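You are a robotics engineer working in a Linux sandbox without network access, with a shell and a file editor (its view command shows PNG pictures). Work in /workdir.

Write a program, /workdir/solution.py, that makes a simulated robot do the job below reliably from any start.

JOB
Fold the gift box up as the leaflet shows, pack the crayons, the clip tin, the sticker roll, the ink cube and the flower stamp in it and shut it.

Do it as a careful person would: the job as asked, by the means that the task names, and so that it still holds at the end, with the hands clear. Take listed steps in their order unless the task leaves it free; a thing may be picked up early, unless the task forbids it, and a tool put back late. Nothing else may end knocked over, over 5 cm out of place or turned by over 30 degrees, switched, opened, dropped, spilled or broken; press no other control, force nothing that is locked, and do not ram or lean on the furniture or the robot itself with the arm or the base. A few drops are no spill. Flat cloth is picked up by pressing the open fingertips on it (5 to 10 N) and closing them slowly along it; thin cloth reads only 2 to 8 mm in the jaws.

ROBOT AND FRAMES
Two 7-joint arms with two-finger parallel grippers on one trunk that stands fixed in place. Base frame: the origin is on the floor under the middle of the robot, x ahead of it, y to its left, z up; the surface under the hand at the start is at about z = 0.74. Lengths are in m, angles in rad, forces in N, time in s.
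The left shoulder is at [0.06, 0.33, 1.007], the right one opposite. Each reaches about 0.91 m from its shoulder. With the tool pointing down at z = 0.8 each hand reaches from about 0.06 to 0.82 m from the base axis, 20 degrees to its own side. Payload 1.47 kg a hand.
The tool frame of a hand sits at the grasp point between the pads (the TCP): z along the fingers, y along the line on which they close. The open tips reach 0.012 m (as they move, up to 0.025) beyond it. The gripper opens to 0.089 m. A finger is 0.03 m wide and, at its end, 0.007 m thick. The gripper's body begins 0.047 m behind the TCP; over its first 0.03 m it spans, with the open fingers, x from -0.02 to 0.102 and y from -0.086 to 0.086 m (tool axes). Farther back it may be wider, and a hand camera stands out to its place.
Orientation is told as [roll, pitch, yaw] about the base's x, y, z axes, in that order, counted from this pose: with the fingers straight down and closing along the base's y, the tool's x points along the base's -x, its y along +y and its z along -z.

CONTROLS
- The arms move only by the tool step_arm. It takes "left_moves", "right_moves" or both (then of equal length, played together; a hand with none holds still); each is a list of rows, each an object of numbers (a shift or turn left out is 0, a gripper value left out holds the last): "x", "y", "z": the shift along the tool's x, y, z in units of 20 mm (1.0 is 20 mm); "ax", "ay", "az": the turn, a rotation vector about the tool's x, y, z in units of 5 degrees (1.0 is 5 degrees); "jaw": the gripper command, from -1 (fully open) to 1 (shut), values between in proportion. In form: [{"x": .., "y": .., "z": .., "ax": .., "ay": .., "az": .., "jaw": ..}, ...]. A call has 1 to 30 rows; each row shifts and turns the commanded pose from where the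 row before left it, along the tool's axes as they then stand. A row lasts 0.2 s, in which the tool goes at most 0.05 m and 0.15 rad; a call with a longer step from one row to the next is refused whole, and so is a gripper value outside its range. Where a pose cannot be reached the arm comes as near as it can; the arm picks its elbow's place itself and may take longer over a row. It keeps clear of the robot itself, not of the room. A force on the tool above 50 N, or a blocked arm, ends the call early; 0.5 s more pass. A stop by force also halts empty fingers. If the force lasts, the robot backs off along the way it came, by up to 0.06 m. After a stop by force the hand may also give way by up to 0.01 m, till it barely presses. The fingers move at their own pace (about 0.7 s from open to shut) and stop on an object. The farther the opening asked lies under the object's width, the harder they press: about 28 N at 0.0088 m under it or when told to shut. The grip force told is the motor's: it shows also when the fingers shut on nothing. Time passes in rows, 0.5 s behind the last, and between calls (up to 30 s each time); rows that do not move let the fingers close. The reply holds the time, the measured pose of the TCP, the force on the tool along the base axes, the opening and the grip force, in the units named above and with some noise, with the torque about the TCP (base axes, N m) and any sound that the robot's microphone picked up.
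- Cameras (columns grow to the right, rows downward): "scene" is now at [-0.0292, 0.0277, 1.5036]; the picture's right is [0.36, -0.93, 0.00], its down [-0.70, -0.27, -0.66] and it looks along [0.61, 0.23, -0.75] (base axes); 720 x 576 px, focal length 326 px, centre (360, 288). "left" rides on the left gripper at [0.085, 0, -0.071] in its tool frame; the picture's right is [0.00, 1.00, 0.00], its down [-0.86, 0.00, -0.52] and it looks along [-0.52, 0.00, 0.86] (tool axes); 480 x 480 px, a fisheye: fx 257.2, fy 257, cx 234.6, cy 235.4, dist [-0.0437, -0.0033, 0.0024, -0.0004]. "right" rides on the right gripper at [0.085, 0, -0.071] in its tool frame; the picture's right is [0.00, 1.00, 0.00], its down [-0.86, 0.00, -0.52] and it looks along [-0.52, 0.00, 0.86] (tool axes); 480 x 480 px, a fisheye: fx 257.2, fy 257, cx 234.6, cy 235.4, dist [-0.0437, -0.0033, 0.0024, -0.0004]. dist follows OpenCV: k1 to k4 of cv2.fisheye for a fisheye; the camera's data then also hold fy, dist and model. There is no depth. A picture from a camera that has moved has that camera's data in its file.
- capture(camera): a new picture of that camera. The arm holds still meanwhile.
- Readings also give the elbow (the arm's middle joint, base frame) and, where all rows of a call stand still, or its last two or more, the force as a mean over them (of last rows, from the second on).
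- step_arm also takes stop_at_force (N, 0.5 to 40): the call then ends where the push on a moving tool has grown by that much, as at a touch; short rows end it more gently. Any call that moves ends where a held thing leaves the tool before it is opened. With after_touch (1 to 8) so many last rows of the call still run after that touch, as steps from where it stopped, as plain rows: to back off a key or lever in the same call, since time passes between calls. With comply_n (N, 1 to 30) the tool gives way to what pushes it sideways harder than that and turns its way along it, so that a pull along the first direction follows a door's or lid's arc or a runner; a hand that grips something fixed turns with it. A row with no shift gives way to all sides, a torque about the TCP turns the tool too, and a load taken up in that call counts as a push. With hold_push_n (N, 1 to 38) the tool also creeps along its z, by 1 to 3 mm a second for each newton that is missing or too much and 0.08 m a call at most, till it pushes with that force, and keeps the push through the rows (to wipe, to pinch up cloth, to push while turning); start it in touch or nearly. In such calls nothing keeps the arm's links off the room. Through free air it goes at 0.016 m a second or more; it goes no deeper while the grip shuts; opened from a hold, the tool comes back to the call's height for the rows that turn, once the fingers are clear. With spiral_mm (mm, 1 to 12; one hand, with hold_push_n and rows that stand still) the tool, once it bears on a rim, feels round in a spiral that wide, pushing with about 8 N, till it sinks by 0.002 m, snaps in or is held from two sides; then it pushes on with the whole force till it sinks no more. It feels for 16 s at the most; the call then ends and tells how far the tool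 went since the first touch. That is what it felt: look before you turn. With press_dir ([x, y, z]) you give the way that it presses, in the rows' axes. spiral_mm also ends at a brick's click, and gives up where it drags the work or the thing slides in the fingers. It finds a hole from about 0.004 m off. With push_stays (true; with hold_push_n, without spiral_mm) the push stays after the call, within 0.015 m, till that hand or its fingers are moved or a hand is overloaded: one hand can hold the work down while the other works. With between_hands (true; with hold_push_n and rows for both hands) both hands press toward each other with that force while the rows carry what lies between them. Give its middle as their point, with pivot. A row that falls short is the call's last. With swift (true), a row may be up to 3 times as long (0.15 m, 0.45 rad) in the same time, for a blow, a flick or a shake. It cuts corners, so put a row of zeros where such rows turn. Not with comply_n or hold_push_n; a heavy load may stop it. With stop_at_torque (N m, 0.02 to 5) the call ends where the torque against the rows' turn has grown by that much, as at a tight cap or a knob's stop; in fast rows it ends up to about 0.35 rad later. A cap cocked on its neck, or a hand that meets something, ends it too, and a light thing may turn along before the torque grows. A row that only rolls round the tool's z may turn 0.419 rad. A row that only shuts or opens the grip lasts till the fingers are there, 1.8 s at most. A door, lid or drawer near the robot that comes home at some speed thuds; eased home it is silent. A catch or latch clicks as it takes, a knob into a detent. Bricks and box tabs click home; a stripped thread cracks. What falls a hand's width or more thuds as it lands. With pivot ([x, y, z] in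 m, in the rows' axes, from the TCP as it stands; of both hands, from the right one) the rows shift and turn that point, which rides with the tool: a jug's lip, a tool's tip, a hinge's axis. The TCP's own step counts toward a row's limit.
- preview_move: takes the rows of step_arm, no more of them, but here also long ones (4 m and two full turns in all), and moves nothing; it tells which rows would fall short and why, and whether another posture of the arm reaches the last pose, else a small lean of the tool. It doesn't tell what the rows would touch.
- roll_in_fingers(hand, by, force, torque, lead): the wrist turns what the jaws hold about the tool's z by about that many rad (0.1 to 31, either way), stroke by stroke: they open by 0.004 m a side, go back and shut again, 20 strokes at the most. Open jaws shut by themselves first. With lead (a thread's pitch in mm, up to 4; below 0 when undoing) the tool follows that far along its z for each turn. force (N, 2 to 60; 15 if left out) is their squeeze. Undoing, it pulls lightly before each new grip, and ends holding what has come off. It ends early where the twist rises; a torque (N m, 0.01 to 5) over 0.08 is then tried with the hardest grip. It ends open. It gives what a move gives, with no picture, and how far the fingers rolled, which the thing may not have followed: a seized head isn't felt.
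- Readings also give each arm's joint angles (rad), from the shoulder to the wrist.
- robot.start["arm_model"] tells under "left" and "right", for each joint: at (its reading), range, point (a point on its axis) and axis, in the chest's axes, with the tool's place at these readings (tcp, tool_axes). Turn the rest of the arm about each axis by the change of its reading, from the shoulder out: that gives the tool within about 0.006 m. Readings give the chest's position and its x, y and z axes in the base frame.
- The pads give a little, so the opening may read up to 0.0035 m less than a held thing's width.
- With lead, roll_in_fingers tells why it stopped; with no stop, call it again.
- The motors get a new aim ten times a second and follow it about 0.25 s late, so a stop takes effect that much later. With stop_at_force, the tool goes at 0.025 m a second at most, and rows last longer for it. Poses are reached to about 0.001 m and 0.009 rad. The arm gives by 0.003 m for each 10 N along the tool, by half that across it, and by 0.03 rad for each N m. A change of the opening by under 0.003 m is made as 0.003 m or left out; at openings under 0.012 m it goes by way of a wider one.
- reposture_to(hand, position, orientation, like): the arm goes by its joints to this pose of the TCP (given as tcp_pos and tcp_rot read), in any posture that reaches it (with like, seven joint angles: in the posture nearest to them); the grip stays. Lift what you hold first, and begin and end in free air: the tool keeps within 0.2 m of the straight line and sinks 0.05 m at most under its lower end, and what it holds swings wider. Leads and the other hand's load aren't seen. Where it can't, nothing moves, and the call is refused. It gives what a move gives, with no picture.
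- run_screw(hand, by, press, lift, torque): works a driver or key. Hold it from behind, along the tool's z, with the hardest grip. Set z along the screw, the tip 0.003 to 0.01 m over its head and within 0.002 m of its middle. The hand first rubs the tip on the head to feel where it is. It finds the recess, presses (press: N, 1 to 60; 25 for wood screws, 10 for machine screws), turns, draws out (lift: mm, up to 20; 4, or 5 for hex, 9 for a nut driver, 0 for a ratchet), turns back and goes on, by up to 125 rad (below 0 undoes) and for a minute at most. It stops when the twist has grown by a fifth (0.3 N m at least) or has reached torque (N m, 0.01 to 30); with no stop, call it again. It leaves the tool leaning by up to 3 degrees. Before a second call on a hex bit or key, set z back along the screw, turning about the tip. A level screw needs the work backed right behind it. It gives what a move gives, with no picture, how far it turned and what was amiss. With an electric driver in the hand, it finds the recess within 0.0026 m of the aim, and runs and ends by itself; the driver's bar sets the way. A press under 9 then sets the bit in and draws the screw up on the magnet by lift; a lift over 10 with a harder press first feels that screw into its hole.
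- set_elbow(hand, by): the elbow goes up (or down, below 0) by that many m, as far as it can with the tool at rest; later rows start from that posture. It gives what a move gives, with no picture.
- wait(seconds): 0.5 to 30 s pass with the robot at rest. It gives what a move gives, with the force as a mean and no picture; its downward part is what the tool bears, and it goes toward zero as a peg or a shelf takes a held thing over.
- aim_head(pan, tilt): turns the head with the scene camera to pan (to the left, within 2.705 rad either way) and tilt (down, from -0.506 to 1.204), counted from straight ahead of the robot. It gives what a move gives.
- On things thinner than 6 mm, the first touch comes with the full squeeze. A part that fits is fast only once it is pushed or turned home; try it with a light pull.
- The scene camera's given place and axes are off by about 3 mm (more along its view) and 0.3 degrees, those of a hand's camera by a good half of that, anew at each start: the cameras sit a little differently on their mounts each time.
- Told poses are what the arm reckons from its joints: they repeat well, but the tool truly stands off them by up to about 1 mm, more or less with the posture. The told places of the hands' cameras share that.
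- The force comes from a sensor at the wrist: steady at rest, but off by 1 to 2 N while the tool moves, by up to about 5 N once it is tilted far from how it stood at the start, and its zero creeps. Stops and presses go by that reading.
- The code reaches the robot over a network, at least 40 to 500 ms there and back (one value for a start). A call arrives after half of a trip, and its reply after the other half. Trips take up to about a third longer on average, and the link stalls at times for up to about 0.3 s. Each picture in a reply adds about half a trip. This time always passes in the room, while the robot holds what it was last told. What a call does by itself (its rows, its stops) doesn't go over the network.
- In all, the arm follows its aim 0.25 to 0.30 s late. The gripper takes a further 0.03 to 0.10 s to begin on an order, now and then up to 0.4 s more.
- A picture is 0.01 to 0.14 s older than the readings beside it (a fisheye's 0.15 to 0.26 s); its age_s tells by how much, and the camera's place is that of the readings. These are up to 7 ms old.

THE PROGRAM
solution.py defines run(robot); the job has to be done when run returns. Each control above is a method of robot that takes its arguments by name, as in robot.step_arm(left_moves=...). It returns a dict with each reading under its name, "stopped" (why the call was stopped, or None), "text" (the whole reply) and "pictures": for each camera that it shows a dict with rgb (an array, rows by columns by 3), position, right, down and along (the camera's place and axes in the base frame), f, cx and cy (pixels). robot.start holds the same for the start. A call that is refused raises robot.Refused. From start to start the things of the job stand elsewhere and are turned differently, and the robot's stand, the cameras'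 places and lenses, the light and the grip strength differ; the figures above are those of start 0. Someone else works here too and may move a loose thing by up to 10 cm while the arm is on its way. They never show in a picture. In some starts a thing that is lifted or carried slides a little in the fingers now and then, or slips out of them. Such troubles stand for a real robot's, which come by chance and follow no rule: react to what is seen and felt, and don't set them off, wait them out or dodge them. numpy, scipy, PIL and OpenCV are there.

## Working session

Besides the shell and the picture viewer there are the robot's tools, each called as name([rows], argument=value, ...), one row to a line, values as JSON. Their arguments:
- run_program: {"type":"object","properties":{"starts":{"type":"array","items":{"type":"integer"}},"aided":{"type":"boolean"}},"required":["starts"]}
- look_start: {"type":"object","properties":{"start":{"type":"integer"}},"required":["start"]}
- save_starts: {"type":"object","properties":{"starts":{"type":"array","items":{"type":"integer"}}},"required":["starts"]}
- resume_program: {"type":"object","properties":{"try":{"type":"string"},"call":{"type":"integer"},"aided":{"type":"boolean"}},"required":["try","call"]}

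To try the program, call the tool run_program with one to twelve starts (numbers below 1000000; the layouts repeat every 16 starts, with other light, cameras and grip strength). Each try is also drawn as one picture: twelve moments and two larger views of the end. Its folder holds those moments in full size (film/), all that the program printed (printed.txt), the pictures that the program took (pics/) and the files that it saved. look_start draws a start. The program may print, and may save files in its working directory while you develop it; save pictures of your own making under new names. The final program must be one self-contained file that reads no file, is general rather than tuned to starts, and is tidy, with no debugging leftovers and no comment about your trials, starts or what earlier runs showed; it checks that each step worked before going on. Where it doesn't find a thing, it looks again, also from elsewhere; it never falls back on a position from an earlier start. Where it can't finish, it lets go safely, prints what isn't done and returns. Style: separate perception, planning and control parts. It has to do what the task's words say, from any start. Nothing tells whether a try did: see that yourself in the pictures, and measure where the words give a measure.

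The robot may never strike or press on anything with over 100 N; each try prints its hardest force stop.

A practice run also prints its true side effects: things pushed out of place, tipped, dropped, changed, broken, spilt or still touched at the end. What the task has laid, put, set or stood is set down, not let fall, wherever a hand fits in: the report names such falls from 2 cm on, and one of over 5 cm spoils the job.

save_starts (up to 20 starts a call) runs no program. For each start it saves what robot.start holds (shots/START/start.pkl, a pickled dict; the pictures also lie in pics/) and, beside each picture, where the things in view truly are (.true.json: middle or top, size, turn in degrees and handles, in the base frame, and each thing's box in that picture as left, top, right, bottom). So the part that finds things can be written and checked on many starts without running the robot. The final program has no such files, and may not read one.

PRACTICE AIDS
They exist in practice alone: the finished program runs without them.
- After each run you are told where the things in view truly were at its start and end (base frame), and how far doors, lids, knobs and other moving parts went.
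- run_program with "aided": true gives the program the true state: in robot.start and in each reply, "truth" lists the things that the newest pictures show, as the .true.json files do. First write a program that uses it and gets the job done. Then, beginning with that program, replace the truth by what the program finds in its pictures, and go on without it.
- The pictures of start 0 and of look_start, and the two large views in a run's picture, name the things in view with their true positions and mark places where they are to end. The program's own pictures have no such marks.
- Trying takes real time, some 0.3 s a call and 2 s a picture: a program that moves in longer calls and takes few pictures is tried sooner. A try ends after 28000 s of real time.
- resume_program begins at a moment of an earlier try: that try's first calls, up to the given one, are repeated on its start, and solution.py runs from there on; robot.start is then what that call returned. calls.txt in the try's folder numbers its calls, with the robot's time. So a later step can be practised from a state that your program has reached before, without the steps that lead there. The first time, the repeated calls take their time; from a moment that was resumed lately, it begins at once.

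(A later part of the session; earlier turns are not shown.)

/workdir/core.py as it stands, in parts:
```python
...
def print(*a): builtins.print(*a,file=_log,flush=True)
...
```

```bash
cd /workdir && python3 tmp/lay.py >/dev/null && grep -n "raised\|over \|roll\|lean\|squeeze\|let go\|seat\|SOUND\|stopped" runs/048_start1/log.txt | sed -n 6,22p | cut -c1-200; echo; grep -n "raised\|over \|roll\|lean\|squeeze\|let go\|seat\|SOUND\|stopped" runs/048_start7/log.txt | sed -n 6,22p | cut -c1-200
```

```text
46:#87 over |l 8.3,92.0,15.2 F 3.2,-0.8,5.1 o3 |r -52.6,0.3,58.9 F -0.3,0.1,5.1 o41 | B=4 F=91 I=13 SL=90 SR=84 T=66 eLB=87 eLF=92 eRF=99 box 3,1,1 y-7 t0
47:   stopped 88 stopped in row 8 (right hand): the held thing left the tool; the commanded pose is now the measured one
48:#89 roll |l 8.1,92.4,15.2 F 1.7,0.2,2.4 o3 |r -56.3,1.9,13.8 F -1.5,0.2,5.0 o29 | B=4 F=91 I=51 SL=90 SR=91 T=98 eLB=87 eLF=91 eRF=91 box 2,0,1 y-7 t0
49:#90 lean |l 7.6,92.4,15.3 F -0.5,-0.5,4.2 o3 |r -61.8,0.2,12.3 F 1.8,-0.3,0.4 o32 | B=4 F=88 I=60 SL=91 SR=90 T=94 eLB=87 eLF=90 eRF=90 box 1,0,4 y-8 t1
50:#91 squeeze |l 7.4,91.8,15.1 F -1.9,0.1,3.9 o3 |r -68.9,0.8,14.9 F 2.6,-0.4,0.9 o9 | B=4 F=90 I=110 SL=92 SR=88 T=70 eLB=87 eLF=90 eRF=90 box -0,1,4 y-8 t2
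51:#92 let go |l 7.4,92.8,85.7 F -0.1,-0.3,-0.2 o30 |r -68.9,-15.7,75.8 F -0.4,0.2,-0.6 o30 | F=86 I=78 SL=88 SR=88 T=67 eLB=87 eLF=89 eRB=86 eRF=89 box -15,-13,46 y-6 t13
52:#95 seat |r -68.1,-0.7,43.9 F -0.3,0.2,0.8 o14 | F=89 I=100 SL=88 SR=88 T=72 eLB=87 eLF=90 eRB=86 eRF=90 box -4,-0,20 y-7 t9
53:#96 seat |r -69.5,-2.8,37.5 F -0.4,-0.1,0.7 o11 | F=90 I=107 SL=88 SR=88 T=70 eLB=87 eLF=90 eRB=86 eRF=90 box -3,-2,17 y-7 t7
54:#97 seat |r -71.2,-4.7,31.2 F -0.3,-0.0,0.3 o11 | F=90 I=108 SL=88 SR=88 T=70 eLB=87 eLF=90 eRB=86 eRF=90 box -4,-3,13 y-7 t6
59:#107 raised |l -65.7,47.6,23.9 F -6.3,-0.6,22.0 o19 |r 27.4,-118.6,98.9 F -0.4,0.4,0.5 o89 | F=17 I=24 SL=73 SR=82 T=53 eLB=87 eLF=40 eRB=85 eRF=79 box 48,-1,7 y16 t5

46:#82 over |l 11.5,91.2,14.8 F 1.9,-0.6,3.9 o3 |r -52.7,1.0,59.8 F -0.7,-0.9,3.8 o40 | B=3 F=91 I=13 SL=90 SR=84 T=66 eLB=90 eLF=98 eRF=99 box 2,-1,1 y-2 t0
47:#83 roll |l 11.3,91.6,14.8 F 1.8,-0.0,3.9 o3 |r -56.6,1.3,11.1 F -0.9,1.6,1.8 o30 | B=3 F=89 I=53 SL=90 SR=90 T=97 eLB=90 eLF=90 eRF=90 box 2,0,1 y-2 t0
48:#84 lean |l 10.8,90.8,15.0 F 0.6,-0.4,4.8 o3 |r -61.2,0.2,10.2 F -0.8,-0.3,-1.9 o30 | B=3 F=89 I=59 SL=90 SR=90 T=97 eLB=90 eLF=90 eRF=90 box 1,-1,2 y-3 t0
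49:#85 squeeze |l 10.4,90.8,15.0 F -0.7,-0.1,4.9 o3 |r -68.0,1.0,13.0 F 1.4,0.6,0.8 o11 | B=3 F=90 I=108 SL=91 SR=88 T=70 eLB=90 eLF=90 eRF=90 box -1,-1,3 y-3 t1
50:#86 let go |l 9.9,90.9,84.8 F 0.1,0.0,-0.2 o30 |r -68.0,-15.3,75.2 F -0.6,-0.3,-0.6 o31 | B=3 F=87 I=79 SL=88 SR=88 T=69 eLB=89 eLF=89 eRF=89 box -12,-14,57 y-2 t7
51:#89 seat |r -66.5,-0.5,43.2 F -0.6,-0.3,-0.1 o11 | F=90 I=108 SL=88 SR=88 T=70 eLB=89 eLF=90 eRB=86 eRF=90 box 0,-1,31 y-2 t15
52:#90 seat |r -68.1,-2.1,39.5 F -0.6,-0.0,0.0 o10 | F=90 I=108 SL=88 SR=88 T=70 eLB=89 eLF=90 eRB=86 eRF=90 box -1,-2,28 y-2 t14
53:#91 seat |r -69.4,-4.6,34.1 F -0.5,-0.3,-0.3 o9 | F=90 I=109 SL=88 SR=88 T=71 eLB=89 eLF=90 eRB=86 eRF=90 box -1,-5,25 y-2 t14
58:#101 raised |l -66.4,47.8,16.9 F -0.8,3.0,7.1 o10 |r 30.2,-118.2,99.7 F 1.3,-0.5,-0.1 o89 | F=90 I=106 SL=88 SR=88 T=75 eLF=90 eRB=89 eRF=90 wR=21 box 2,0,3 y19 t1
```

View /workdir/tmp/a.png

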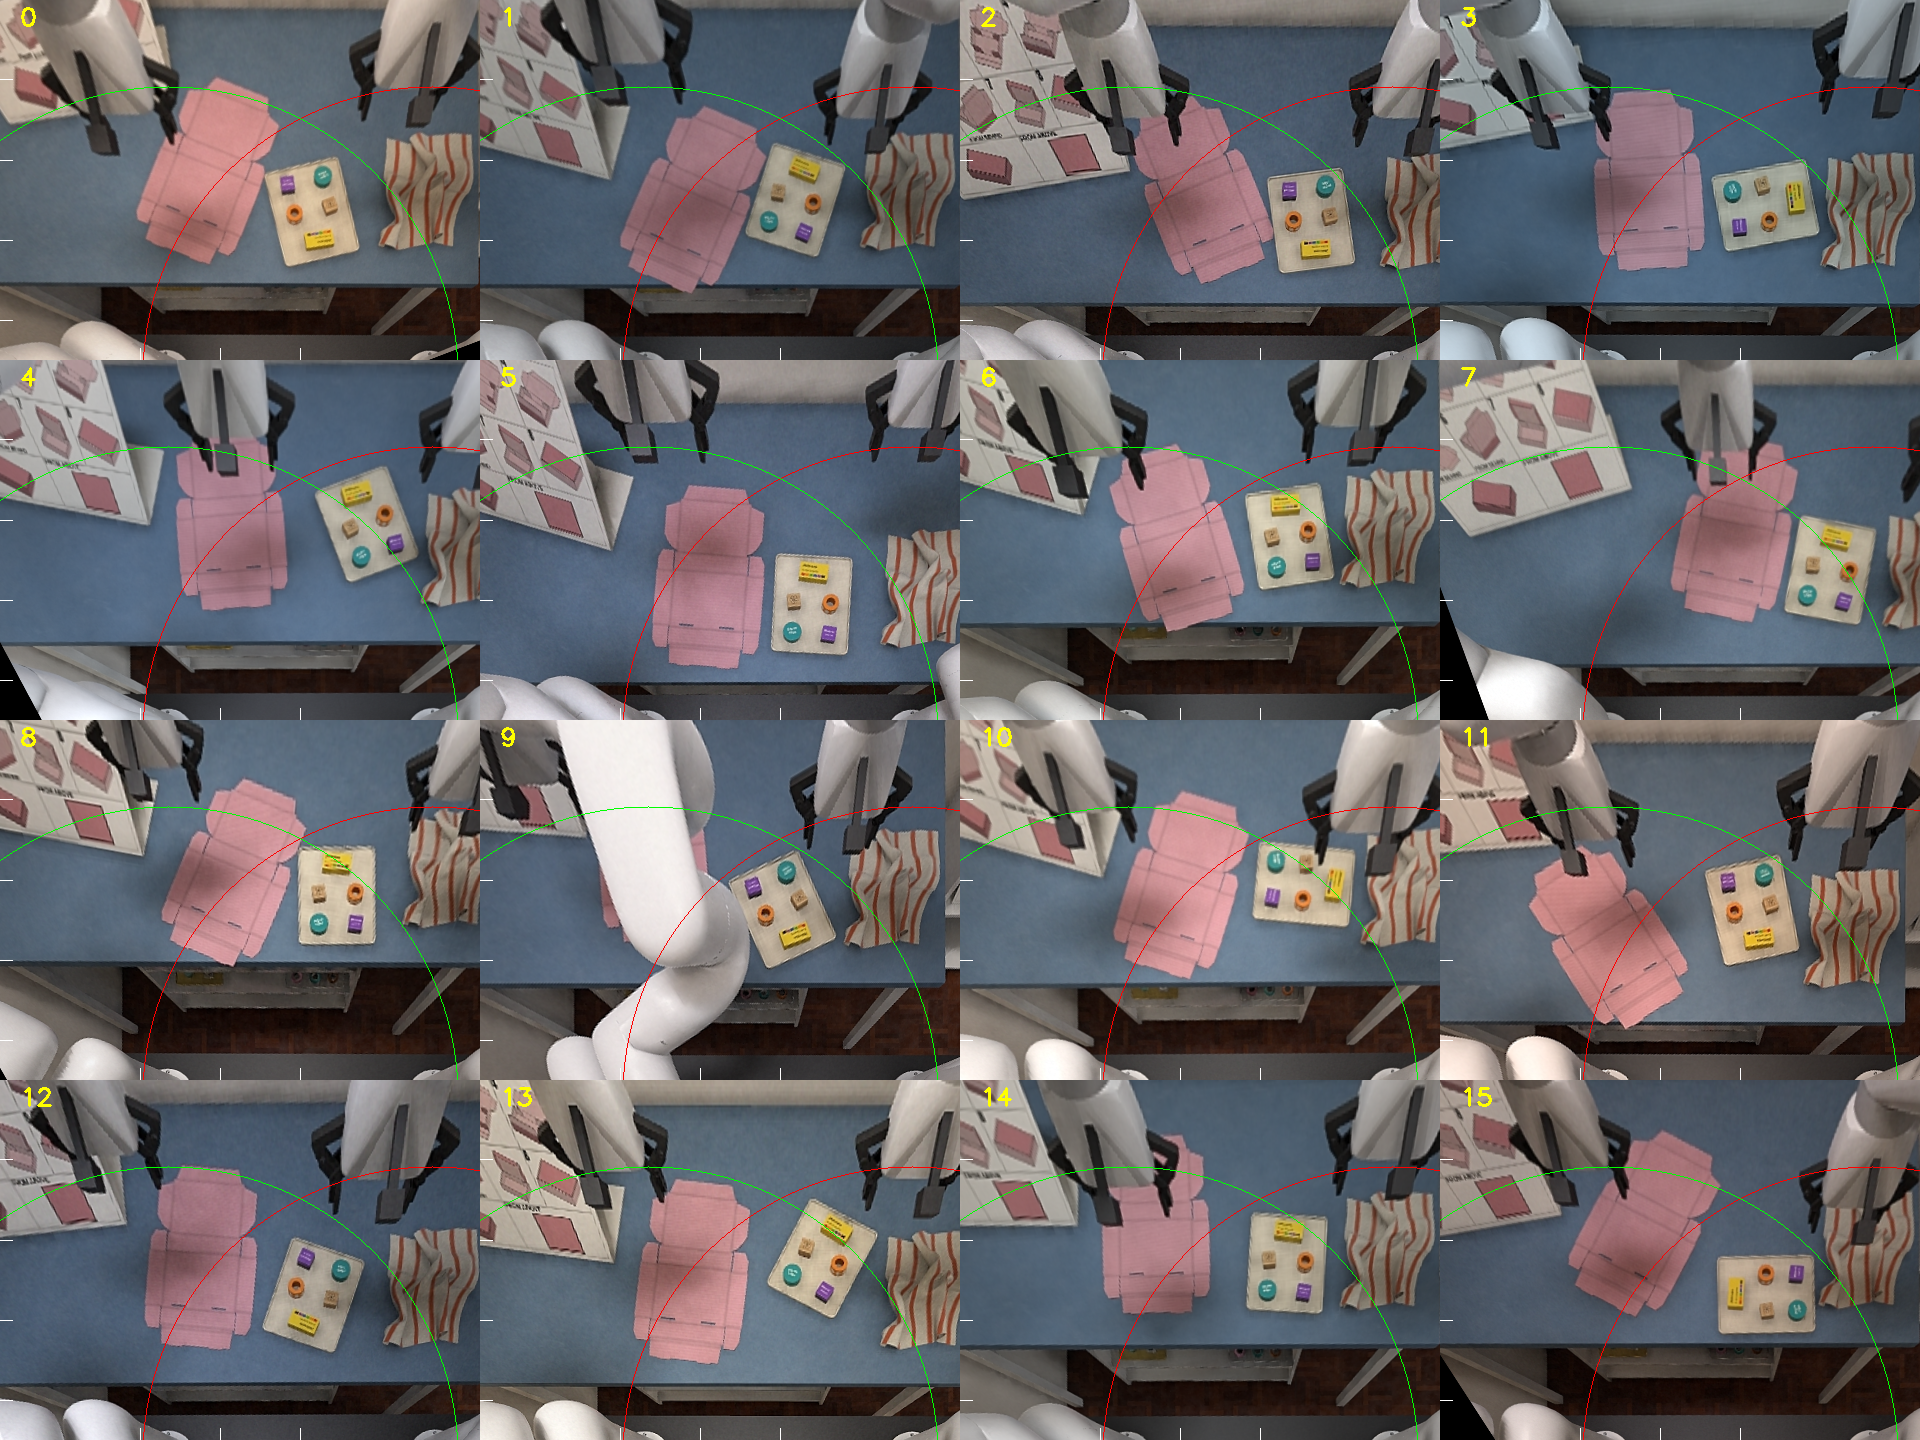

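```bash
cd /workdir && for d in runs/047_start* runs/048_start*; do echo == $d; grep "table\|pushed\|lift\| top\|let go" $d/log.txt | head -5 | cut -c1-150; done
```

```text
== runs/047_start1
#23 table |l 0.2,96.8,3.6 F 0.7,0.3,1.2 o89 |r -0.0,-116.4,3.7 F 0.8,1.1,17.8 o0 |  box -0,0,2 y-13 t0
#25 pushed |l 0.6,89.6,4.4 F -0.5,5.5,-0.4 o89 |r -0.0,-116.5,3.7 F 0.4,0.8,17.8 o0 |  box -0,0,2 y-13 t0
#26 lift |l 0.7,80.8,63.3 F 1.1,4.6,0.5 o89 |r -0.5,-116.9,3.7 F 0.8,-0.3,18.2 o0 | B=4 SL=4 SR=14 box -0,-4,25 y-13 t15
#27 top |l -0.1,15.5,171.7 F -1.3,5.2,2.5 o89 |r -0.1,-117.1,4.1 F -0.5,-0.7,19.1 o0 | B=13 SL=7 SR=43 box -0,-29,69 y-13 t46
#28 let go |l 2.0,90.6,76.3 F 0.4,0.2,0.0 o89 |r -0.2,-117.9,3.5 F -0.7,-1.6,19.3 o0 | SR=2 box -0,0,6 y-13 t3
== runs/047_start11
#28 table |l 0.7,96.4,3.1 F 0.6,-0.3,2.4 o89 |r 0.6,-116.4,3.5 F -0.1,3.0,18.1 o0 |  box 0,0,1 y9 t0
#30 pushed |l 0.6,89.2,3.1 F -0.2,5.4,0.2 o89 |r 0.7,-116.7,3.5 F -0.4,2.1,18.4 o0 |  box -0,-1,1 y9 t0
#31 lift |l 0.4,80.7,60.7 F -0.1,5.5,0.0 o89 |r 0.9,-117.6,3.7 F -0.9,0.8,19.0 o0 | B=4 SL=4 SR=14 box 0,-4,24 y9 t14
#32 top |l -0.7,14.6,170.3 F -1.8,5.6,3.0 o89 |r 0.8,-117.8,4.0 F -1.1,0.3,19.4 o0 | B=14 SL=8 SR=44 box -0,-29,68 y9 t46
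#33 let go |l 2.1,89.0,73.0 F -0.1,-0.2,0.0 o89 |r 1.0,-118.1,3.7 F -1.2,-0.0,19.4 o0 | SR=4 box 1,-2,7 y9 t4
== runs/047_start15
== runs/047_start7
#27 table |l 1.4,96.0,3.9 F 0.2,-0.1,0.6 o89 |r -0.4,-116.6,3.4 F -0.3,-0.0,18.0 o0 |  box -0,0,2 y-5 t0
#29 pushed |l 0.5,89.7,3.5 F 0.7,4.9,0.8 o89 |r -0.5,-116.7,3.4 F -0.4,0.1,18.2 o0 |  box 0,-1,2 y-5 t0
#30 lift |l 0.2,81.6,60.1 F 0.5,5.4,0.6 o89 |r -0.5,-117.1,3.5 F -0.7,-0.9,19.1 o0 | B=4 SL=4 SR=13 box -1,-3,23 y-5 t14
#31 top |l -0.4,15.9,170.3 F 0.4,4.3,2.3 o89 |r -0.5,-117.4,3.6 F -0.6,-1.1,18.7 o0 | B=14 SL=7 SR=45 box -0,-29,68 y-5 t46
#32 let go |l 2.9,92.9,72.6 F 0.3,-0.3,0.0 o89 |r -0.5,-117.5,3.3 F -0.9,-1.1,18.8 o0 | SR=6 box 0,-1,11 y-5 t6
== runs/047_start9
#23 table |l -0.1,95.9,3.8 F 0.9,-0.2,1.4 o89 |r -0.6,-117.2,3.0 F -0.4,0.4,18.8 o0 |  box 0,0,2 y2 t0
#25 pushed |l -1.1,89.9,3.4 F 0.8,5.1,0.5 o89 |r -0.6,-117.2,3.0 F -0.5,0.2,18.9 o0 |  box 0,0,1 y2 t0
#26 lift |l -2.5,82.0,60.7 F 0.2,5.8,0.4 o89 |r -0.7,-117.7,3.1 F -0.3,0.2,17.8 o0 | B=4 SL=4 SR=13 box -1,-3,24 y2 t14
#27 top |l -2.6,15.9,170.5 F -0.8,6.2,3.8 o89 |r -0.7,-117.9,3.4 F -0.6,-0.3,18.4 o0 | B=13 SL=7 SR=44 box -1,-28,69 y2 t46
#28 let go |l -1.2,91.2,80.0 F 0.0,0.0,0.4 o89 |r -0.5,-118.1,3.0 F -0.5,-0.5,18.2 o0 | SR=6 box -1,-1,11 y2 t6
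== runs/048_start1
#29 table |l 1.0,95.8,3.6 F -0.4,-0.2,1.0 o89 |r -1.3,-117.5,3.6 F -0.8,-0.8,20.6 o0 |  box -0,1,2 y-13 t0
#31 pushed |l 0.1,89.7,3.6 F 0.4,6.0,-0.2 o89 |r -1.2,-117.6,3.6 F -0.9,-1.1,20.6 o0 |  box -0,1,2 y-13 t0
#32 lift |l -0.3,81.4,61.7 F 1.8,6.6,0.4 o89 |r -1.3,-117.9,3.6 F -1.1,-1.6,21.1 o0 | B=4 SL=4 SR=14 box -0,-3,24 y-13 t14
#33 top |l -2.5,-38.3,204.6 F 0.4,0.2,-0.3 o89 |r -1.3,-118.8,3.6 F -1.0,-2.0,21.8 o0 | SR=3 eRB=2 box -0,1,7 y-13 t3
#34 let go |l 1.3,81.4,97.7 F 0.3,-0.1,0.4 o89 |r -1.3,-118.8,3.6 F -0.9,-2.7,21.9 o0 | SR=3 eRB=2 box -0,1,7 y-13 t3
== runs/048_start15
#25 table |l 0.0,95.8,3.9 F 0.8,0.3,1.7 o89 |r 0.5,-115.5,3.3 F -0.0,1.2,17.6 o0 |  box 0,0,1 y-7 t0
#27 pushed |l 0.1,89.5,4.9 F -0.1,5.6,-0.1 o89 |r 0.5,-115.5,3.3 F -0.2,0.9,17.7 o0 |  box 0,0,2 y-7 t0
#28 lift |l -0.2,80.5,64.3 F 0.3,5.2,0.0 o89 |r 0.5,-116.0,3.4 F -0.4,-0.0,18.2 o0 | B=4 SL=4 SR=14 box -0,-4,25 y-7 t15
#29 top |l -2.5,-38.6,207.9 F -0.0,0.3,0.0 o88 |r 0.3,-116.4,3.5 F -0.1,-0.5,18.1 o0 | SR=3 wR=2 box -1,0,6 y-7 t3
#30 let go |l 1.4,82.6,99.7 F -0.2,0.2,-0.1 o88 |r 0.3,-116.3,3.5 F -0.7,-1.7,19.1 o0 | SR=3 box -1,0,6 y-7 t3
== runs/048_start2
== runs/048_start7
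#24 table |l 0.8,97.5,3.7 F 0.6,-0.4,1.3 o89 |r -0.1,-115.7,3.3 F 0.1,2.8,18.3 o0 |  box 0,0,2 y-5 t0
#26 pushed |l 0.8,89.5,3.5 F -0.2,6.5,0.4 o89 |r 0.1,-116.2,3.3 F -0.2,1.2,19.0 o0 |  box 0,0,2 y-5 t0
#27 lift |l 0.7,81.3,60.5 F 0.1,5.2,0.1 o89 |r 0.2,-117.1,3.4 F -0.5,0.2,19.2 o0 | B=4 SL=4 SR=13 box -0,-4,23 y-5 t14
#28 top |l -0.6,-38.3,203.8 F 0.2,-0.5,0.3 o89 |r 0.5,-118.2,3.3 F -0.8,-2.0,20.1 o0 | SR=3 box 1,0,6 y-5 t3
#29 let go |l 3.8,83.7,96.8 F 0.1,-0.3,0.0 o89 |r 0.5,-118.1,3.3 F -0.7,-1.9,19.8 o0 | SR=3 box 1,0,6 y-5 t3
== runs/048_start9
#25 table |l -0.3,98.3,3.0 F 0.7,0.2,2.1 o89 |r -1.8,-116.9,2.9 F 0.8,1.2,18.1 o0 |  box 1,0,2 y2 t0
#27 pushed |l -0.1,90.0,3.1 F -0.3,5.1,1.4 o89 |r -1.9,-116.9,2.8 F 0.8,0.9,18.4 o0 |  box 1,0,2 y2 t0
#28 lift |l -1.2,82.5,59.6 F 0.3,3.1,-0.3 o89 |r -2.0,-117.2,2.9 F 0.6,0.8,18.5 o0 | B=4 SL=3 SR=13 box -0,-3,23 y2 t14
#29 top |l -1.9,-32.5,205.2 F -1.2,6.1,6.0 o89 |r -1.7,-117.7,4.2 F -0.4,-1.0,20.7 o0 | B=19 SL=20 SR=53 box -0,-44,83 y3 t58
#30 let go |l 1.2,84.4,96.2 F 0.0,0.1,0.1 o89 |r -1.7,-118.1,3.0 F -0.5,-1.6,19.7 o0 | SL=3 SR=3 eRB=2 box 1,0,7 y2 t3
```

```bash
cd /workdir && python3 -c "
import pickle,numpy as np
np.set_printoptions(precision=4,suppress=True)
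st=pickle.load(open('shots/13/start.pkl','rb'))
print(st.keys())
for h in ('left','right'):
    m=st['arm_model'][h]; print(h,m['at'],m['range']); print(np.array(m['point'])); print(np.array(m['axis'])); print(m['tcp'],m['tool_axes'])
for s in range(16):
    import json
    T=json.load(open(f'shots/{s}/pics/000_scene.true.json'))['things']
    if s==0: print([t['name'] for t in T]); print([t for t in T if 'leaflet' in t['name'] or 'tray' in t['name'] or 'rag' in t['name']])
"; head -20 runs/048_start15/calls.txt | cut -c1-200
```

```text
dict_keys(['stopped', 'text', 'time_s', 'left_tcp_pos', 'left_tcp_rot', 'left_ft_force', 'left_moment', 'left_opening', 'left_gripper_force', 'left_joint angles', 'left_elbow', 'right_tcp_pos', 'right_tcp_rot', 'right_ft_force', 'right_moment', 'right_opening', 'right_gripper_force', 'right_joint angles', 'right_elbow', 'chest position', 'chest axes', 'head pan, tilt', 'pictures', 'arm_model'])
left [1.29835, -0.44942, -0.88575, 2.13314, -0.35709, 1.32156, -2.58728] [[-3.05433, 3.05433], [-2.02458, 2.05949], [-3.05433, 3.05433], [-0.05236, 3.15905], [-3.05433, 3.05433], [-1.65806, 3.10669], [-3.05433, 3.05433]]
[[0.06   0.33   0.    ]
 [0.06   0.33   0.    ]
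 [0.0258 0.4526 0.2639]
 [0.073  0.4347 0.2783]
 [0.3843 0.273  0.2639]
 [0.3843 0.273  0.2639]
 [0.4489 0.2331 0.1668]]
[[ 0.      0.     -1.    ]
 [ 0.9631  0.269   0.    ]
 [ 0.1169 -0.4184 -0.9007]
 [ 0.4218  0.842  -0.3364]
 [-0.823   0.5112  0.2478]
 [ 0.5282  0.8491  0.0023]
 [-0.0003 -0.0026  1.    ]]
[0.4489, 0.2335, 0.017] [[-1.0, 0.0021, -0.0003], [0.0021, 1.0, 0.0026], [0.0003, 0.0026, -1.0]]
right [1.4186, -0.49585, -0.84614, 2.12319, -0.37158, 1.37672, -2.43072] [[-3.05433, 3.05433], [-2.02458, 2.05949], [-3.05433, 3.05433], [-0.05236, 3.15905], [-3.05433, 3.05433], [-1.65806, 3.10669], [-3.05433, 3.05433]]
[[ 0.06   -0.33    0.    ]
 [ 0.06   -0.33    0.    ]
 [ 0.0389 -0.4678  0.2577]
 [ 0.0824 -0.4435  0.2743]
 [ 0.3658 -0.2363  0.279 ]
 [ 0.3658 -0.2363  0.279 ]
 [ 0.4234 -0.1867  0.182 ]]
[[ 0.      0.      1.    ]
 [-0.9884  0.1517  0.    ]
 [-0.0722 -0.4703  0.8796]
 [-0.5553  0.7515  0.3563]
 [ 0.7432  0.6406 -0.193 ]
 [-0.6529  0.7574  0.    ]
 [-0.0001 -0.0001 -1.    ]]
[0.4234, -0.1867, 0.0322] [[-1.0, -0.0005, 0.0001], [-0.0005, 1.0, -0.0001], [-0.0001, -0.0001, -1.0]]
['gift box', 'crayons', 'gift box inside', 'clip tin', 'sticker roll', 'ink cube', 'flower stamp', 'gift box wall top', 'gift box inner wall', 'cream goods tray', 'gift box front wall', 'gift box right front ear', 'gift box right side', 'rag', 'gift box left front ear', 'gift box left side']
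[{'name': 'cream goods tray', 'centre': [0.47, -0.035, 0.745], 'size': [0.19, 0.24, 0.011], 'yaw': 103.0, 'tilt': 0, 'foot_top_z': [0.74, 0.751], 'box': [410, 311, 490, 399]}, {'name': 'rag', 'centre': [0.527, -0.317, 0.75], 'corners': [[0.388, -0.39, 0.744], [0.673, -0.439, 0.741], [0.662, -0.225, 0.741], [0.391, -0.203, 0.742]], 'top_z': 0.784, 'own_corners': [[0.386, -0.217, 0.741], [0.388, -0.39, 0.744], [0.673, -0.439, 0.741], [0.662, -0.225, 0.741]], 'lies_open': 0.58, 'box': [511, 318, 613, 430]}]
1 1.9 s step_arm
2 2.9 s reposture_to
3 3.9 s reposture_to
4 5.3 s aim_head
5 5.5 s capture
6 9.1 s step_arm
7 11.0 s step_arm
8 13.0 s step_arm
9 17.9 s step_arm
10 19.4 s step_arm
11 20.8 s step_arm
12 22.4 s step_arm
13 22.6 s capture
14 25.9 s step_arm
15 26.1 s capture
16 28.9 s step_arm
17 29.1 s capture
18 35.1 s step_arm
19 35.3 s capture
20 37.3 s step_arm
```

```bash
cd /workdir && grep -l lift_path e*.py; for d in runs/00[1-9]_* runs/01[0-4]_*; do echo "$d $(ls $d | tr '\n' ' ')"; done; cat e4.py | head -60
```

```text
e2.py
runs/002_start13 calls.txt film film.png pics printed.txt solution.py 
runs/003_start13 calls.txt film film.png pics printed.txt solution.py 
runs/004_start13 calls.txt film film.png pics printed.txt solution.py 
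runs/005_start13 calls.txt film film.png pics printed.txt solution.py 
runs/006_start13 calls.txt film film.png pics printed.txt solution.py 
runs/007_start13 calls.txt film film.png pics printed.txt solution.py 
runs/008_start13 calls.txt film film.png pics printed.txt solution.py 
runs/009_start13 calls.txt film film.png pics printed.txt solution.py 
runs/010_start13 calls.txt film film.png pics printed.txt solution.py 
runs/011_start13 calls.txt film film.png pics printed.txt solution.py 
runs/012_start3 calls.txt comp.pkl film film.png pics printed.txt solution.py 
runs/013_start13 calls.txt film film.png pics printed.txt solution.py 
runs/014_start13 calls.txt film film.png pics printed.txt solution.py 
def run(robot):
    g=Rig(robot); g.frame((0,0),0); D=[]
    def rec(h): D.append((h,g.cmd[h],{k:v for k,v in g.r.items() if k.startswith(h)}))
    for h,P,R in (('left',(330,450),ori(0,0)),('left',(420,520),ori(40,-15)),('left',(760,100),ori(0,0,-20)),('right',(330,-20),ori(0,0)),('right',(420,30),ori(-60,15)),('right',(750,-100),ori(0,0,-20))):
        P=np.array([*P,0.]); low=abs((R@[15.6,0,0])[2])+abs((R@[0,4.6,0])[2])
        g.go(**{h:[(g.tip(h)*[1,1,0]+Z*150,),(P+Z*150,R,0),(P+Z*(low+1),R,0)]},ease=True)
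        for d in ((0,0,-3),(0,0,-8),(3,0,-8),(-3,0,-8),(0,3,-8),(0,-3,-8),(0,0,-4)):
            g.go(**{h:(P+Z*low+d,)},step=3,still=2); rec(h)
        g.go(**{h:(P+Z*150,)})
        if P[0]>700 and h=='left': g.go(left=((400,400,200),ori()))
    pickle.dump(D,open('comp.pkl','wb'))
```

```bash
cd /workdir && cat e2.py e3.py; for r in 004 005 006 007 008; do echo == $r; cut -c1-200 runs/${r}_start13/printed.txt | head -24; done
```

```text
def run(robot):
    g=Rig(robot); g.frame()
    for sg,h,o,press,name in ((1,'left','right',7,'left side'),(-1,'right','left',7,'right side')):
        out=np.array([0,sg,0.]); H=out*91.6; R=ori(0,-3.5*sg); W=60
        g.go(**{h:padpose(out*142+Z*70,R,W,-out),o:((0,-25*sg,70),ori(0,22*sg),0)})
        hold(g,o,(0,-25*sg),ori(0,22*sg),25)
        g.go(**{h:padpose(out*138-Z*0.3,R,W,-out)},ease=True)
        g.go(**{h:lift_path(H,out,43,R,W,press,[0])},step=3); g.show('pushed')
        g.go(**{h:lift_path(H,out,43,R,W,press,np.arange(5,56,5))},step=10); g.show('lifted'); print(ang(g,name))
        g.go(**{h:[padpose(out*135+Z*35,R,W,-out),padpose(out*150+Z*50,R,W,-out)]}); print('rest',ang(g,name)); g.show()
        if ang(g,name)<10: continue
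        R=ori(0,-30*sg)
        def at(th,r=33):
            t=np.radians(th); return (H+out*(r*np.cos(t)+4*np.sin(t)+2)+Z*max(3.5,1.4+r*np.sin(t)-4*np.cos(t)),R,0)
        g.go(**{h:[(out*160+Z*40,R,0),(out*150+Z*4,R,0)]},ease=True)
        for top,wt in (((90,0),(90,0),(90,30),(135,0),(150,0),(165,0),(178,0)) if sg>0 else ((170,0),)):
            g.go(**{h:[at(th) for th in np.arange(10,top+1,5)]},still=2); a=ang(g,name); F=g.F(h)
            if wt: g.call('wait',seconds=wt); print('after wait',ang(g,name),g.F(h))
            g.go(**{h:[at(th) for th in np.arange(top-10,9,-10)]}); print(top,'angle',a,'F',F,'rest',ang(g,name), 'law',0.6*(a-15))
        g.call('wait',seconds=20); g.cap(o)
        g.go(**{h:(out*170+Z*70,),o:((0,-20*sg,70),)}); g.angles()
    g.go(left=((0,200,200),ori(0,0)),right=((0,-200,200),ori(0,0))); g.cap('scene')
def run(robot):
    g=Rig(robot); g.frame()
    P=np.array([-80,230,0.])
    g.go(left=(P+[0,0,60],ori(0,0),0))
    for ro,pi in ((0,0),(-10,0),(-20,0),(-30,0),(-40,0),(-50,0),(0,10),(0,20),(0,35),(0,-15)):
        h=7*abs(np.sin(np.radians(ro)))+15*abs(np.sin(np.radians(pi)))
        g.go(left=[(P+[0,0,20],),(P+[0,0,20],ori(0,ro,pi)),(P+[0,0,h+3],)])
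        g.go(left=(P+[0,0,-10],),step=0.7,stop_at_force=2)
        g.go(left=(g.tip('left')+[0,0,-1],),still=2); g.show((ro,pi,round(h,1)),['left']); print(np.degrees(R2rpy(g.B.T@rpy2R(g.r['left_tcp_rot']))))
    g.go(left=[(P+[0,0,60],),((0,60,100),ori(0,-30))],right=[((0,-100,200),),((0,-30,100),ori(0,30),89)])
    g.cap('right')
    g.go(left=((-10,30,75),ori(0,-45)),right=((20,-30,100),ori(-45,30)))
    g.cap('right'); g.cap('left')
    g.go(left=((-10,50,55),ori(0,-45),40))
    g.cap('right'); g.cap('left')
== 004
   stopped 3 stopped in row 8 (right hand): the force on the tool changed by as much as was asked; the commanded pose now lies on the row's line, as far along as the tool got
#3 card | l tip [ -0.4 155.3   0.6] cmd [  0. 155.   1.] F [ 0.3 -0.3 -0.3] o 0.0 | r tip [ -0.2 -39.9   4.4] cmd [ -0.2 -39.9   4.4] F [0.3 0.3 1. ] o 0.0
   !! 4 right off by 5.0 ["right joints allow a turn about the tool's z of: [5.934, -1.396]"]
#4 hold | l tip [ -0.5 155.3   0.6] cmd [  0. 155.   1.] F [ 0.2 -0.4 -0.3] o 0.0 | r tip [ -0.4 -40.3   4. ] cmd [ -1.7 -42.4  -0.6] F [1.2 1.5 5.6] o 0.0
#4    ANG {'left side': 0.0, 'right side': 0.0, 'left back ear': 0.0, 'front wall': 0.0, 'left front ear': -0.0, 'back wall': 0.0, 'right back ear': 0.0, 'right front ear': 0.0, 'wall top': -0.0} box 
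   stopped 5 stopped in row 16 (left hand): the force on the tool changed by as much as was asked; the commanded pose now lies on the row's line, as far along as the tool got
#5 edge | l tip [ -0.3 140.8   1.4] cmd [ -0.3 140.8   1.4] F [-0.8  0.1  1. ] o 0.0 | r tip [ -0.4 -40.3   4.4] cmd [ -1.7 -42.4  -0.6] F [0.5 0.4 1.5] o 0.0
hinge v 90.76717565391769
#6 0 | l tip [ -0.3 140.8   1.3] cmd [ -0.3 140.1   1.4] F [-0.5 -0.3  0.9] o 0.0
#6    ANG {'left side': -0.0, 'right side': 0.0, 'left back ear': 0.0, 'left front ear': 0.0, 'front wall': 0.0, 'back wall': 0.0, 'right back ear': 0.0, 'right front ear': 0.0, 'wall top': -0.0} box 
#7 3 | l tip [ -0.1 140.8   2.3] cmd [ -0.3 140.1   3.2] F [ 0.  -0.2 -0.1] o 0.0
#7    ANG {'left side': -0.0, 'right side': 0.0, 'left back ear': 0.0, 'left front ear': 0.0, 'front wall': 0.0, 'back wall': 0.0, 'right back ear': 0.0, 'right front ear': 0.0, 'wall top': -0.0} box 
#8 6 | l tip [ -0.3 140.7   3.5] cmd [ -0.3 140.    4.9] F [ 0.2  0.1 -0.4] o 0.0
#8    ANG {'left side': -0.0, 'right side': 0.0, 'left back ear': 0.0, 'left front ear': 0.0, 'front wall': 0.0, 'back wall': 0.0, 'right back ear': 0.0, 'right front ear': 0.0, 'wall top': -0.0} box 
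#9 10 | l tip [ -0.1 139.9   6. ] cmd [ -0.3 139.7   7.2] F [ 0.2  0.  -0.4] o 0.0
#9    ANG {'left side': -0.0, 'right side': 0.0, 'left back ear': 0.0, 'left front ear': 0.0, 'front wall': 0.0, 'back wall': 0.0, 'right back ear': 0.0, 'right front ear': 0.0, 'wall top': -0.0} box 
#10 15 | l tip [ -1.  139.4   9.4] cmd [ -0.3 139.   10. ] F [ 0.1  0.2 -0.1] o 0.0
#10    ANG {'left side': -0.0, 'right side': 0.0, 'left back ear': 0.0, 'left front ear': 0.0, 'front wall': 0.0, 'back wall': 0.0, 'right back ear': 0.0, 'right front ear': 0.0, 'wall top': -0.0} box
#11 20 | l tip [ -0.7 138.4  11.8] cmd [ -0.3 138.   12.8] F [-0.3 -0.  -0.1] o 0.0
#11    ANG {'left side': -0.0, 'right side': 0.0, 'left back ear': 0.0, 'left front ear': 0.0, 'front wall': 0.0, 'back wall': 0.0, 'right back ear': 0.0, 'right front ear': 0.0, 'wall top': -0.0} box
#12 30 | l tip [ -0.4 135.4  17.3] cmd [ -0.3 135.1  17.9] F [ 0.1 -0.3 -0.5] o 0.0
#12    ANG {'left side': -0.0, 'right side': 0.0, 'left back ear': 0.0, 'left front ear': 0.0, 'front wall': 0.0, 'back wall': 0.0, 'right back ear': 0.0, 'right front ear': 0.0, 'wall top': -0.0} box
#13 40 | l tip [ -0.6 131.6  23.3] cmd [ -0.3 131.1  24. ] F [-0.2 -0.2 -0.1] o 0.0
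#13    ANG {'left side': 0.0, 'right side': 0.0, 'left back ear': 0.0, 'front wall': 0.0, 'left front ear': 0.0, 'back wall': 0.0, 'right back ear': 0.0, 'right front ear': 0.0, 'wall top': -0.0} box 
== 005
#4 hold | l tip [ -0.  147.7   0.8] cmd [ -0.  148.    0.8] F [-0.2 -0.3 -0.4] o 0.0 | r tip [  1.  -38.9   2.6] cmd [  1.  -38.9   2.6] F [-3.4 -5.4 15.2] o 0.0
#4    ANG {'left side': 0.0, 'right side': 0.0, 'left back ear': 0.0, 'left front ear': -0.0, 'front wall': 0.0, 'back wall': 0.0, 'right back ear': 0.0, 'right front ear': 0.0, 'wall top': -0.0} box 
#5 144 | l tip [  0.  144.    1.2] cmd [ -0.  144.    0.8] F [0.6 0.2 0. ] o 0.0 | r tip [  1.1 -38.9   2.6] cmd [  1.  -38.9   2.6] F [-3.3 -5.1 15.1] o 0.0
#6 142 | l tip [  0.3 141.7   1.5] cmd [  0.  142.    0.8] F [ 0.4 -0.1  0.8] o 0.0 | r tip [  1.  -38.8   2.6] cmd [  1.  -38.9   2.6] F [-3.  -4.7 14.9] o 0.0
#7 141 | l tip [  0.3 141.7   1.6] cmd [ -0.  141.    0.8] F [0.6 0.5 2.4] o 0.0 | r tip [  1.  -38.8   2.6] cmd [  1.  -38.9   2.6] F [-2.9 -4.7 14.8] o 0.0
#8 140 | l tip [  0.2 141.2   2. ] cmd [ -0.  140.    0.8] F [0.1 1.7 3.3] o 0.0 | r tip [  1.1 -38.8   2.6] cmd [  1.  -38.9   2.6] F [-2.9 -4.6 14.8] o 0.0
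#9 139 | l tip [  0.4 140.3   2.6] cmd [  0.  139.    0.8] F [-0.2  2.4  3.9] o 0.0 | r tip [  1.1 -38.7   2.6] cmd [  1.  -38.9   2.6] F [-2.9 -4.7 14.8] o 0.0
#10 138 | l tip [  0.5 139.6   2.3] cmd [  0.  138.    0.8] F [-0.7  3.   5. ] o 0.0 | r tip [  1.1 -38.7   2.6] cmd [  1.  -38.9   2.6] F [-2.9 -4.7 14.6] o 0.0
#10    ANG {'left side': -0.0, 'right side': 0.0, 'left back ear': 0.1, 'left front ear': 0.0, 'front wall': 0.0, 'back wall': 0.0, 'right back ear': 0.0, 'right front ear': 0.0, 'wall top': -0.0} box
#11 3 | l tip [ -0.2 139.5   3.7] cmd [  0.  139.7   3.4] F [ 0.  -0.2  0. ] o 0.0 | r tip [  1.1 -38.7   2.6] cmd [  1.  -38.9   2.6] F [-2.9 -4.6 14.7] o 0.0
0.0
#12 6 | l tip [ -0.4 139.7   5.6] cmd [ -0.  139.6   5.4] F [ 0.  -0.2 -0.5] o 0.0 | r tip [  1.2 -38.6   2.6] cmd [  1.  -38.9   2.6] F [-2.9 -4.5 14.7] o 0.0
0.0
#13 10 | l tip [  0.7 139.4   8.3] cmd [ -0.  139.3   8. ] F [ 0.1 -0.2 -0.6] o 0.0 | r tip [  1.2 -38.6   2.6] cmd [  1.  -38.9   2.6] F [-2.7 -4.3 14.6] o 0.0
0.0
#14 15 | l tip [  0.1 138.8  11.2] cmd [  0.  138.6  11.3] F [ 0.1 -0.4 -0.4] o 0.0 | r tip [  1.2 -38.5   2.6] cmd [  1.  -38.9   2.6] F [-2.6 -4.1 14.5] o 0.0
0.0
#15 20 | l tip [ -0.  137.5  14. ] cmd [ -0.  137.7  14.4] F [-0.2 -0.2 -0.3] o 0.0 | r tip [  1.3 -38.4   2.6] cmd [  1.  -38.9   2.6] F [-2.5 -4.  14.5] o 0.0
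0.0
#16 30 | l tip [ -0.2 135.   20.4] cmd [ -0.  134.9  20.4] F [-0.1 -0.  -0.9] o 0.0 | r tip [  1.3 -38.3   2.6] cmd [  1.  -38.9   2.6] F [-2.3 -3.9 14.4] o 0.0
0.0
#17 40 | l tip [  0.1 131.2  25.2] cmd [ -0.  131.1  25.7] F [ 0.3  0.3 -0.6] o 0.0 | r tip [  1.4 -38.3   2.6] cmd [  1.  -38.9   2.6] F [-2.3 -3.7 14.2] o 0.0
0.0
#18 50 | l tip [ -0.1 126.4  30. ] cmd [  0.  126.2  30.2] F [-0.3  0.1 -0.1] o 0.0 | r tip [  1.2 -38.2   2.7] cmd [  1.  -38.9   2.6] F [-2.2 -3.6 14.2] o 0.0
== 006
   stopped 3 stopped in row 7 (left hand): the force on the tool changed by as much as was asked; the commanded pose now lies on the row's line, as far along as the tool got
#4 (0, 0, np.float64(0.0)) | l tip [-79.6 230.1   0. ] cmd [-79.6 230.   -0.9] F [-1.  -0.2  2.5] o 0.0
[ 0.1  0.1 -0.2]
   stopped 6 stopped in row 7 (left hand): the force on the tool changed by as much as was asked; the commanded pose now lies on the row's line, as far along as the tool got
#7 (-10, 0, np.float64(1.2)) | l tip [-80.1 230.7   0.9] cmd [-80.1 230.7  -0.1] F [-0.6 -0.2  2.6] o 0.0
[-9.9 -0.2  0.3]
   stopped 9 stopped in row 8 (left hand): the force on the tool changed by as much as was asked; the commanded pose now lies on the row's line, as far along as the tool got
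#10 (-20, 0, np.float64(2.4)) | l tip [-80.2 229.4   1.6] cmd [-80.3 229.4   0.6] F [-0.7  0.1  2.4] o 0.0
[-20.   -0.1  -0.2]
   stopped 12 stopped in row 8 (left hand): the force on the tool changed by as much as was asked; the commanded pose now lies on the row's line, as far along as the tool got
#13 (-30, 0, np.float64(3.5)) | l tip [-79.6 229.7   2.2] cmd [-79.7 229.7   1.2] F [-0.8 -0.5  2.8] o 0.0
[-30.   -0.1   0. ]
   stopped 15 stopped in row 10 (left hand): the force on the tool changed by as much as was asked; the commanded pose now lies on the row's line, as far along as the tool got
#16 (-40, 0, np.float64(4.5)) | l tip [-79.8 229.4   3.1] cmd [-79.8 229.4   2.1] F [-0.7 -0.4  2. ] o 0.0
[-40.    0.2   0.1]
   !! 17 left off by 6.7 ['left hand out of reach, approached as far as the arm can: row 4 (row 4: joint 2, 7 at its end (1 is at the shoulder); short by 0.007 m and 0.0 rad)', "left joints allow a tu
   stopped 18 stopped in row 23 (left hand): the force on the tool changed by as much as was asked; the commanded pose now lies on the row's line, as far along as the tool got
#19 (-50, 0, np.float64(5.4)) | l tip [-79.6 228.    4.8] cmd [-79.6 228.    3.8] F [-0.6 -0.2  2.5] o 0.0
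[-49.7   0.7   0.6]
   stopped 21 stopped in row 6 (left hand): the force on the tool changed by as much as was asked; the commanded pose now lies on the row's line, as far along as the tool got
#22 (0, 10, np.float64(2.6)) | l tip [-79.7 229.8   2.7] cmd [-79.6 229.7   1.8] F [-0.8 -0.6  2.6] o 0.0
[0.  9.9 0. ]
   stopped 24 stopped in row 6 (left hand): the force on the tool changed by as much as was asked; the commanded pose now lies on the row's line, as far along as the tool got
#25 (0, 20, np.float64(5.1)) | l tip [-80.  230.3   5.4] cmd [-80.  230.3   4.4] F [-1.3 -0.3  2.4] o 0.0
== 007
#4 hold | l tip [  0.  108.4   9. ] cmd [  0.  107.8   8.1] F [ 0.2 -0.2  2.2] o 69.1 | r tip [  1.  -48.9   2.6] cmd [  1.  -48.9   2.6] F [-2.5 -4.7 14.5] o 0.0
#4    ANG {'left side': 0.0, 'right side': 0.0, 'left back ear': 0.0, 'left front ear': -0.0, 'front wall': 0.0, 'back wall': 0.0, 'right back ear': 0.0, 'right front ear': 0.0, 'wall top': 0.0} box [
#5 2 | l tip [  0.4 104.5   8.7] cmd [ -0.  103.4   8.1] F [-0.1  1.7  2.3] o 69.1 | r tip [  1.  -48.8   2.6] cmd [  1.  -48.9   2.6] F [-2.5 -4.5 14.4] o 0.0
#6 0 | l tip [  0.  102.4   9. ] cmd [  0.  101.4   8.1] F [-0.8  1.2  2.7] o 69.1 | r tip [  1.1 -48.8   2.6] cmd [  1.  -48.9   2.6] F [-2.5 -4.3 14.4] o 0.0
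#7 -1 | l tip [  0.1 102.1   8.9] cmd [ -0.  100.4   8.1] F [-0.1  2.4  2.3] o 69.6 | r tip [  1.1 -48.8   2.6] cmd [  1.  -48.9   2.6] F [-2.4 -4.3 14.4] o 0.0
#8 -2 | l tip [  0.1 101.9   9. ] cmd [-0.  99.4  8.1] F [0.2 4.1 0.1] o 69.6 | r tip [  1.1 -48.7   2.6] cmd [  1.  -48.9   2.6] F [-2.4 -4.4 14.3] o 0.0
#9 -3 | l tip [  0.3 101.5   8.7] cmd [ 0.  98.4  8.1] F [-0.2  5.4  0. ] o 70.1 | r tip [  1.1 -48.7   2.6] cmd [  1.  -48.9   2.6] F [-2.4 -4.4 14.4] o 0.0
#9    ANG {'left side': 0.1, 'right side': 0.0, 'left back ear': 0.0, 'left front ear': -0.0, 'front wall': 0.0, 'back wall': 0.0, 'right back ear': 0.0, 'right front ear': 0.0, 'wall top': -0.0} box 
#10 3 | l tip [  0.  101.6  10.5] cmd [-0.  98.9 10.7] F [ 0.6  4.5 -1.2] o 69.6
2.4
#11 6 | l tip [  0.2 101.4  12. ] cmd [ 0.  98.8 12.7] F [ 0.6  4.2 -1.5] o 69.6
4.3
#12 10 | l tip [  0.1 101.2  14.6] cmd [ 0.  98.5 15.3] F [ 0.6  3.7 -2.3] o 69.6
7.7
#13 15 | l tip [ 0.1 97.6 18.8] cmd [-0.  97.8 18.6] F [-0.2 -0.2 -0.4] o 68.8
0.0
#14 20 | l tip [-0.1 97.2 22. ] cmd [ 0.  96.9 21.7] F [ 0.2 -0.2 -0.1] o 68.8
0.0
#15 30 | l tip [-0.  94.4 27.9] cmd [ 0.  94.1 27.7] F [ 0.  -0.4 -0.2] o 68.8
0.0
#16 40 | l tip [ 0.1 90.6 33.4] cmd [ 0.  90.3 33. ] F [ 0.   0.  -0.6] o 68.8
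0.0
#17 50 | l tip [ 0.3 85.2 37.2] cmd [-0.  85.5 37.5] F [ 0.1 -0.5  0. ] o 68.8
0.0
== 008
#4 hold | l tip [  0.2 126.6   4.1] cmd [  0.  127.1   3.1] F [ 0.  -0.2 -0.6] o 29.5 | r tip [ 2.8 -4.4  2.8] cmd [ 2.8 -4.4  2.8] F [-3.6 -7.2 23.2] o 0.0
#4    ANG {'left side': 0.1, 'front wall': 0.0, 'back wall': 0.1, 'left front ear': 0.0, 'left back ear': 0.1, 'right side': 0.1, 'wall top': -0.0, 'right back ear': 0.1, 'right front ear': 0.0} box [
#5 2 | l tip [  0.2 126.6   4.1] cmd [  0.  127.2   3.1] F [ 0.1 -0.1 -0.5] o 29.5 | r tip [ 2.8 -4.3  2.8] cmd [ 2.8 -4.4  2.8] F [-3.4 -7.  23. ] o 0.0
#6 -2 | l tip [  0.1 124.9   3.6] cmd [  0.  123.2   3.1] F [-0.   3.3 -0.6] o 30.4 | r tip [ 2.9 -4.3  2.8] cmd [ 2.8 -4.4  2.8] F [-3.5 -7.1 23.2] o 0.0
#7 -5 | l tip [  0.3 124.3   3.5] cmd [  0.  120.2   3.1] F [-1.3  7.7 -0.4] o 31.2 | r tip [ 2.9 -4.2  2.8] cmd [ 2.8 -4.4  2.8] F [-3.4 -7.  23.2] o 0.0
#7    ANG {'left side': 0.4, 'front wall': 0.0, 'left front ear': 0.0, 'back wall': 0.1, 'left back ear': 0.1, 'right side': 0.1, 'wall top': -0.0, 'right back ear': 0.1, 'right front ear': 0.0} box [
   !! 8 left off by 4.0 ['right_still pressing with: 25', "left joints allow a turn about the tool's z of: [0.349, -6.283]"]
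3 ang 3.3 pad [  0.2 139.2   3.6] F [-1.   6.9 -0.9] M 53 tilt 0 [ 2.9 -4.2  2.8]
6 ang 5.6 pad [  0.2 138.9   5.3] F [ 0.2  6.8 -1.6] M 93 tilt 0 [ 3.  -4.2  2.8]
10 ang 8.8 pad [  0.5 138.7   7.6] F [ 0.4  6.5 -2. ] M 124 tilt 0 [ 3.  -4.2  2.8]
15 ang 13.1 pad [  0.3 137.8  10.9] F [ 1.6  7.3 -2.1] M 155 tilt 0 [ 3.  -4.2  2.8]
20 ang 0.0 pad [  0.5 132.9  15.2] F [ 0.1  0.  -0.5] M 18 tilt 0 [ 3.  -4.2  2.8]
25 ang 0.0 pad [  0.1 131.4  17.5] F [-0.1 -0.  -0.3] M 10 tilt 0 [ 3.1 -4.1  2.8]
30 ang 0.0 pad [  0.3 130.5  21.4] F [ 0.2 -0.2 -0.3] M 7 tilt 0 [ 3.1 -4.   2.8]
40 ang 0.0 pad [ -0.4 126.4  25.7] F [ 0.   0.  -0.2] M 6 tilt 0 [ 3.1 -3.9  2.8]
50 ang 0.0 pad [  0.2 121.8  31.1] F [ 0.2  0.2 -0.5] M 19 tilt 0 [ 2.8 -3.6  2.8]
60 ang 0.0 pad [  0.1 117.3  34.6] F [ 0.1  0.3 -0.2] M 14 tilt 0 [ 2.8 -3.5  2.8]
70 ang 0.1 pad [ -0.3 110.5  37.8] F [-0.2 -0.3 -0.2] M -9 tilt 0 [ 2.9 -3.5  2.8]
80 ang 0.1 pad [  0.2 104.3  40. ] F [ 0.  -0.3 -0.3] M -9 tilt 0 [ 2.9 -3.4  2.8]
90 ang 0.1 pad [ 0.  97.9 40. ] F [ 0.   0.  -0.1] M 0 tilt 0 [ 2.9 -3.3  2.8]
#21    ANG {'left side': 0.1, 'front wall': 0.0, 'back wall': 0.1, 'right side': 0.1, 'left front ear': -0.0, 'left back ear': 0.1, 'wall top': -0.0, 'right back ear': 0.1, 'right front ear': 0.0} box
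85 ang 0.1 pad [  0.4 101.   40.3] F [ 0.2 -0.3 -0.6] M -8 tilt 0 [ 2.9 -3.2  2.8]
80 ang 0.1 pad [  0.1 105.1  39.2] F [-0.2 -0.6 -0.3] M -22 tilt 0 [ 3.  -3.2  2.8]
70 ang 0.1 pad [ -0.1 110.3  38.1] F [-0.3 -0.  -0.5] M 5 tilt 0 [ 3.  -3.1  2.8]
```

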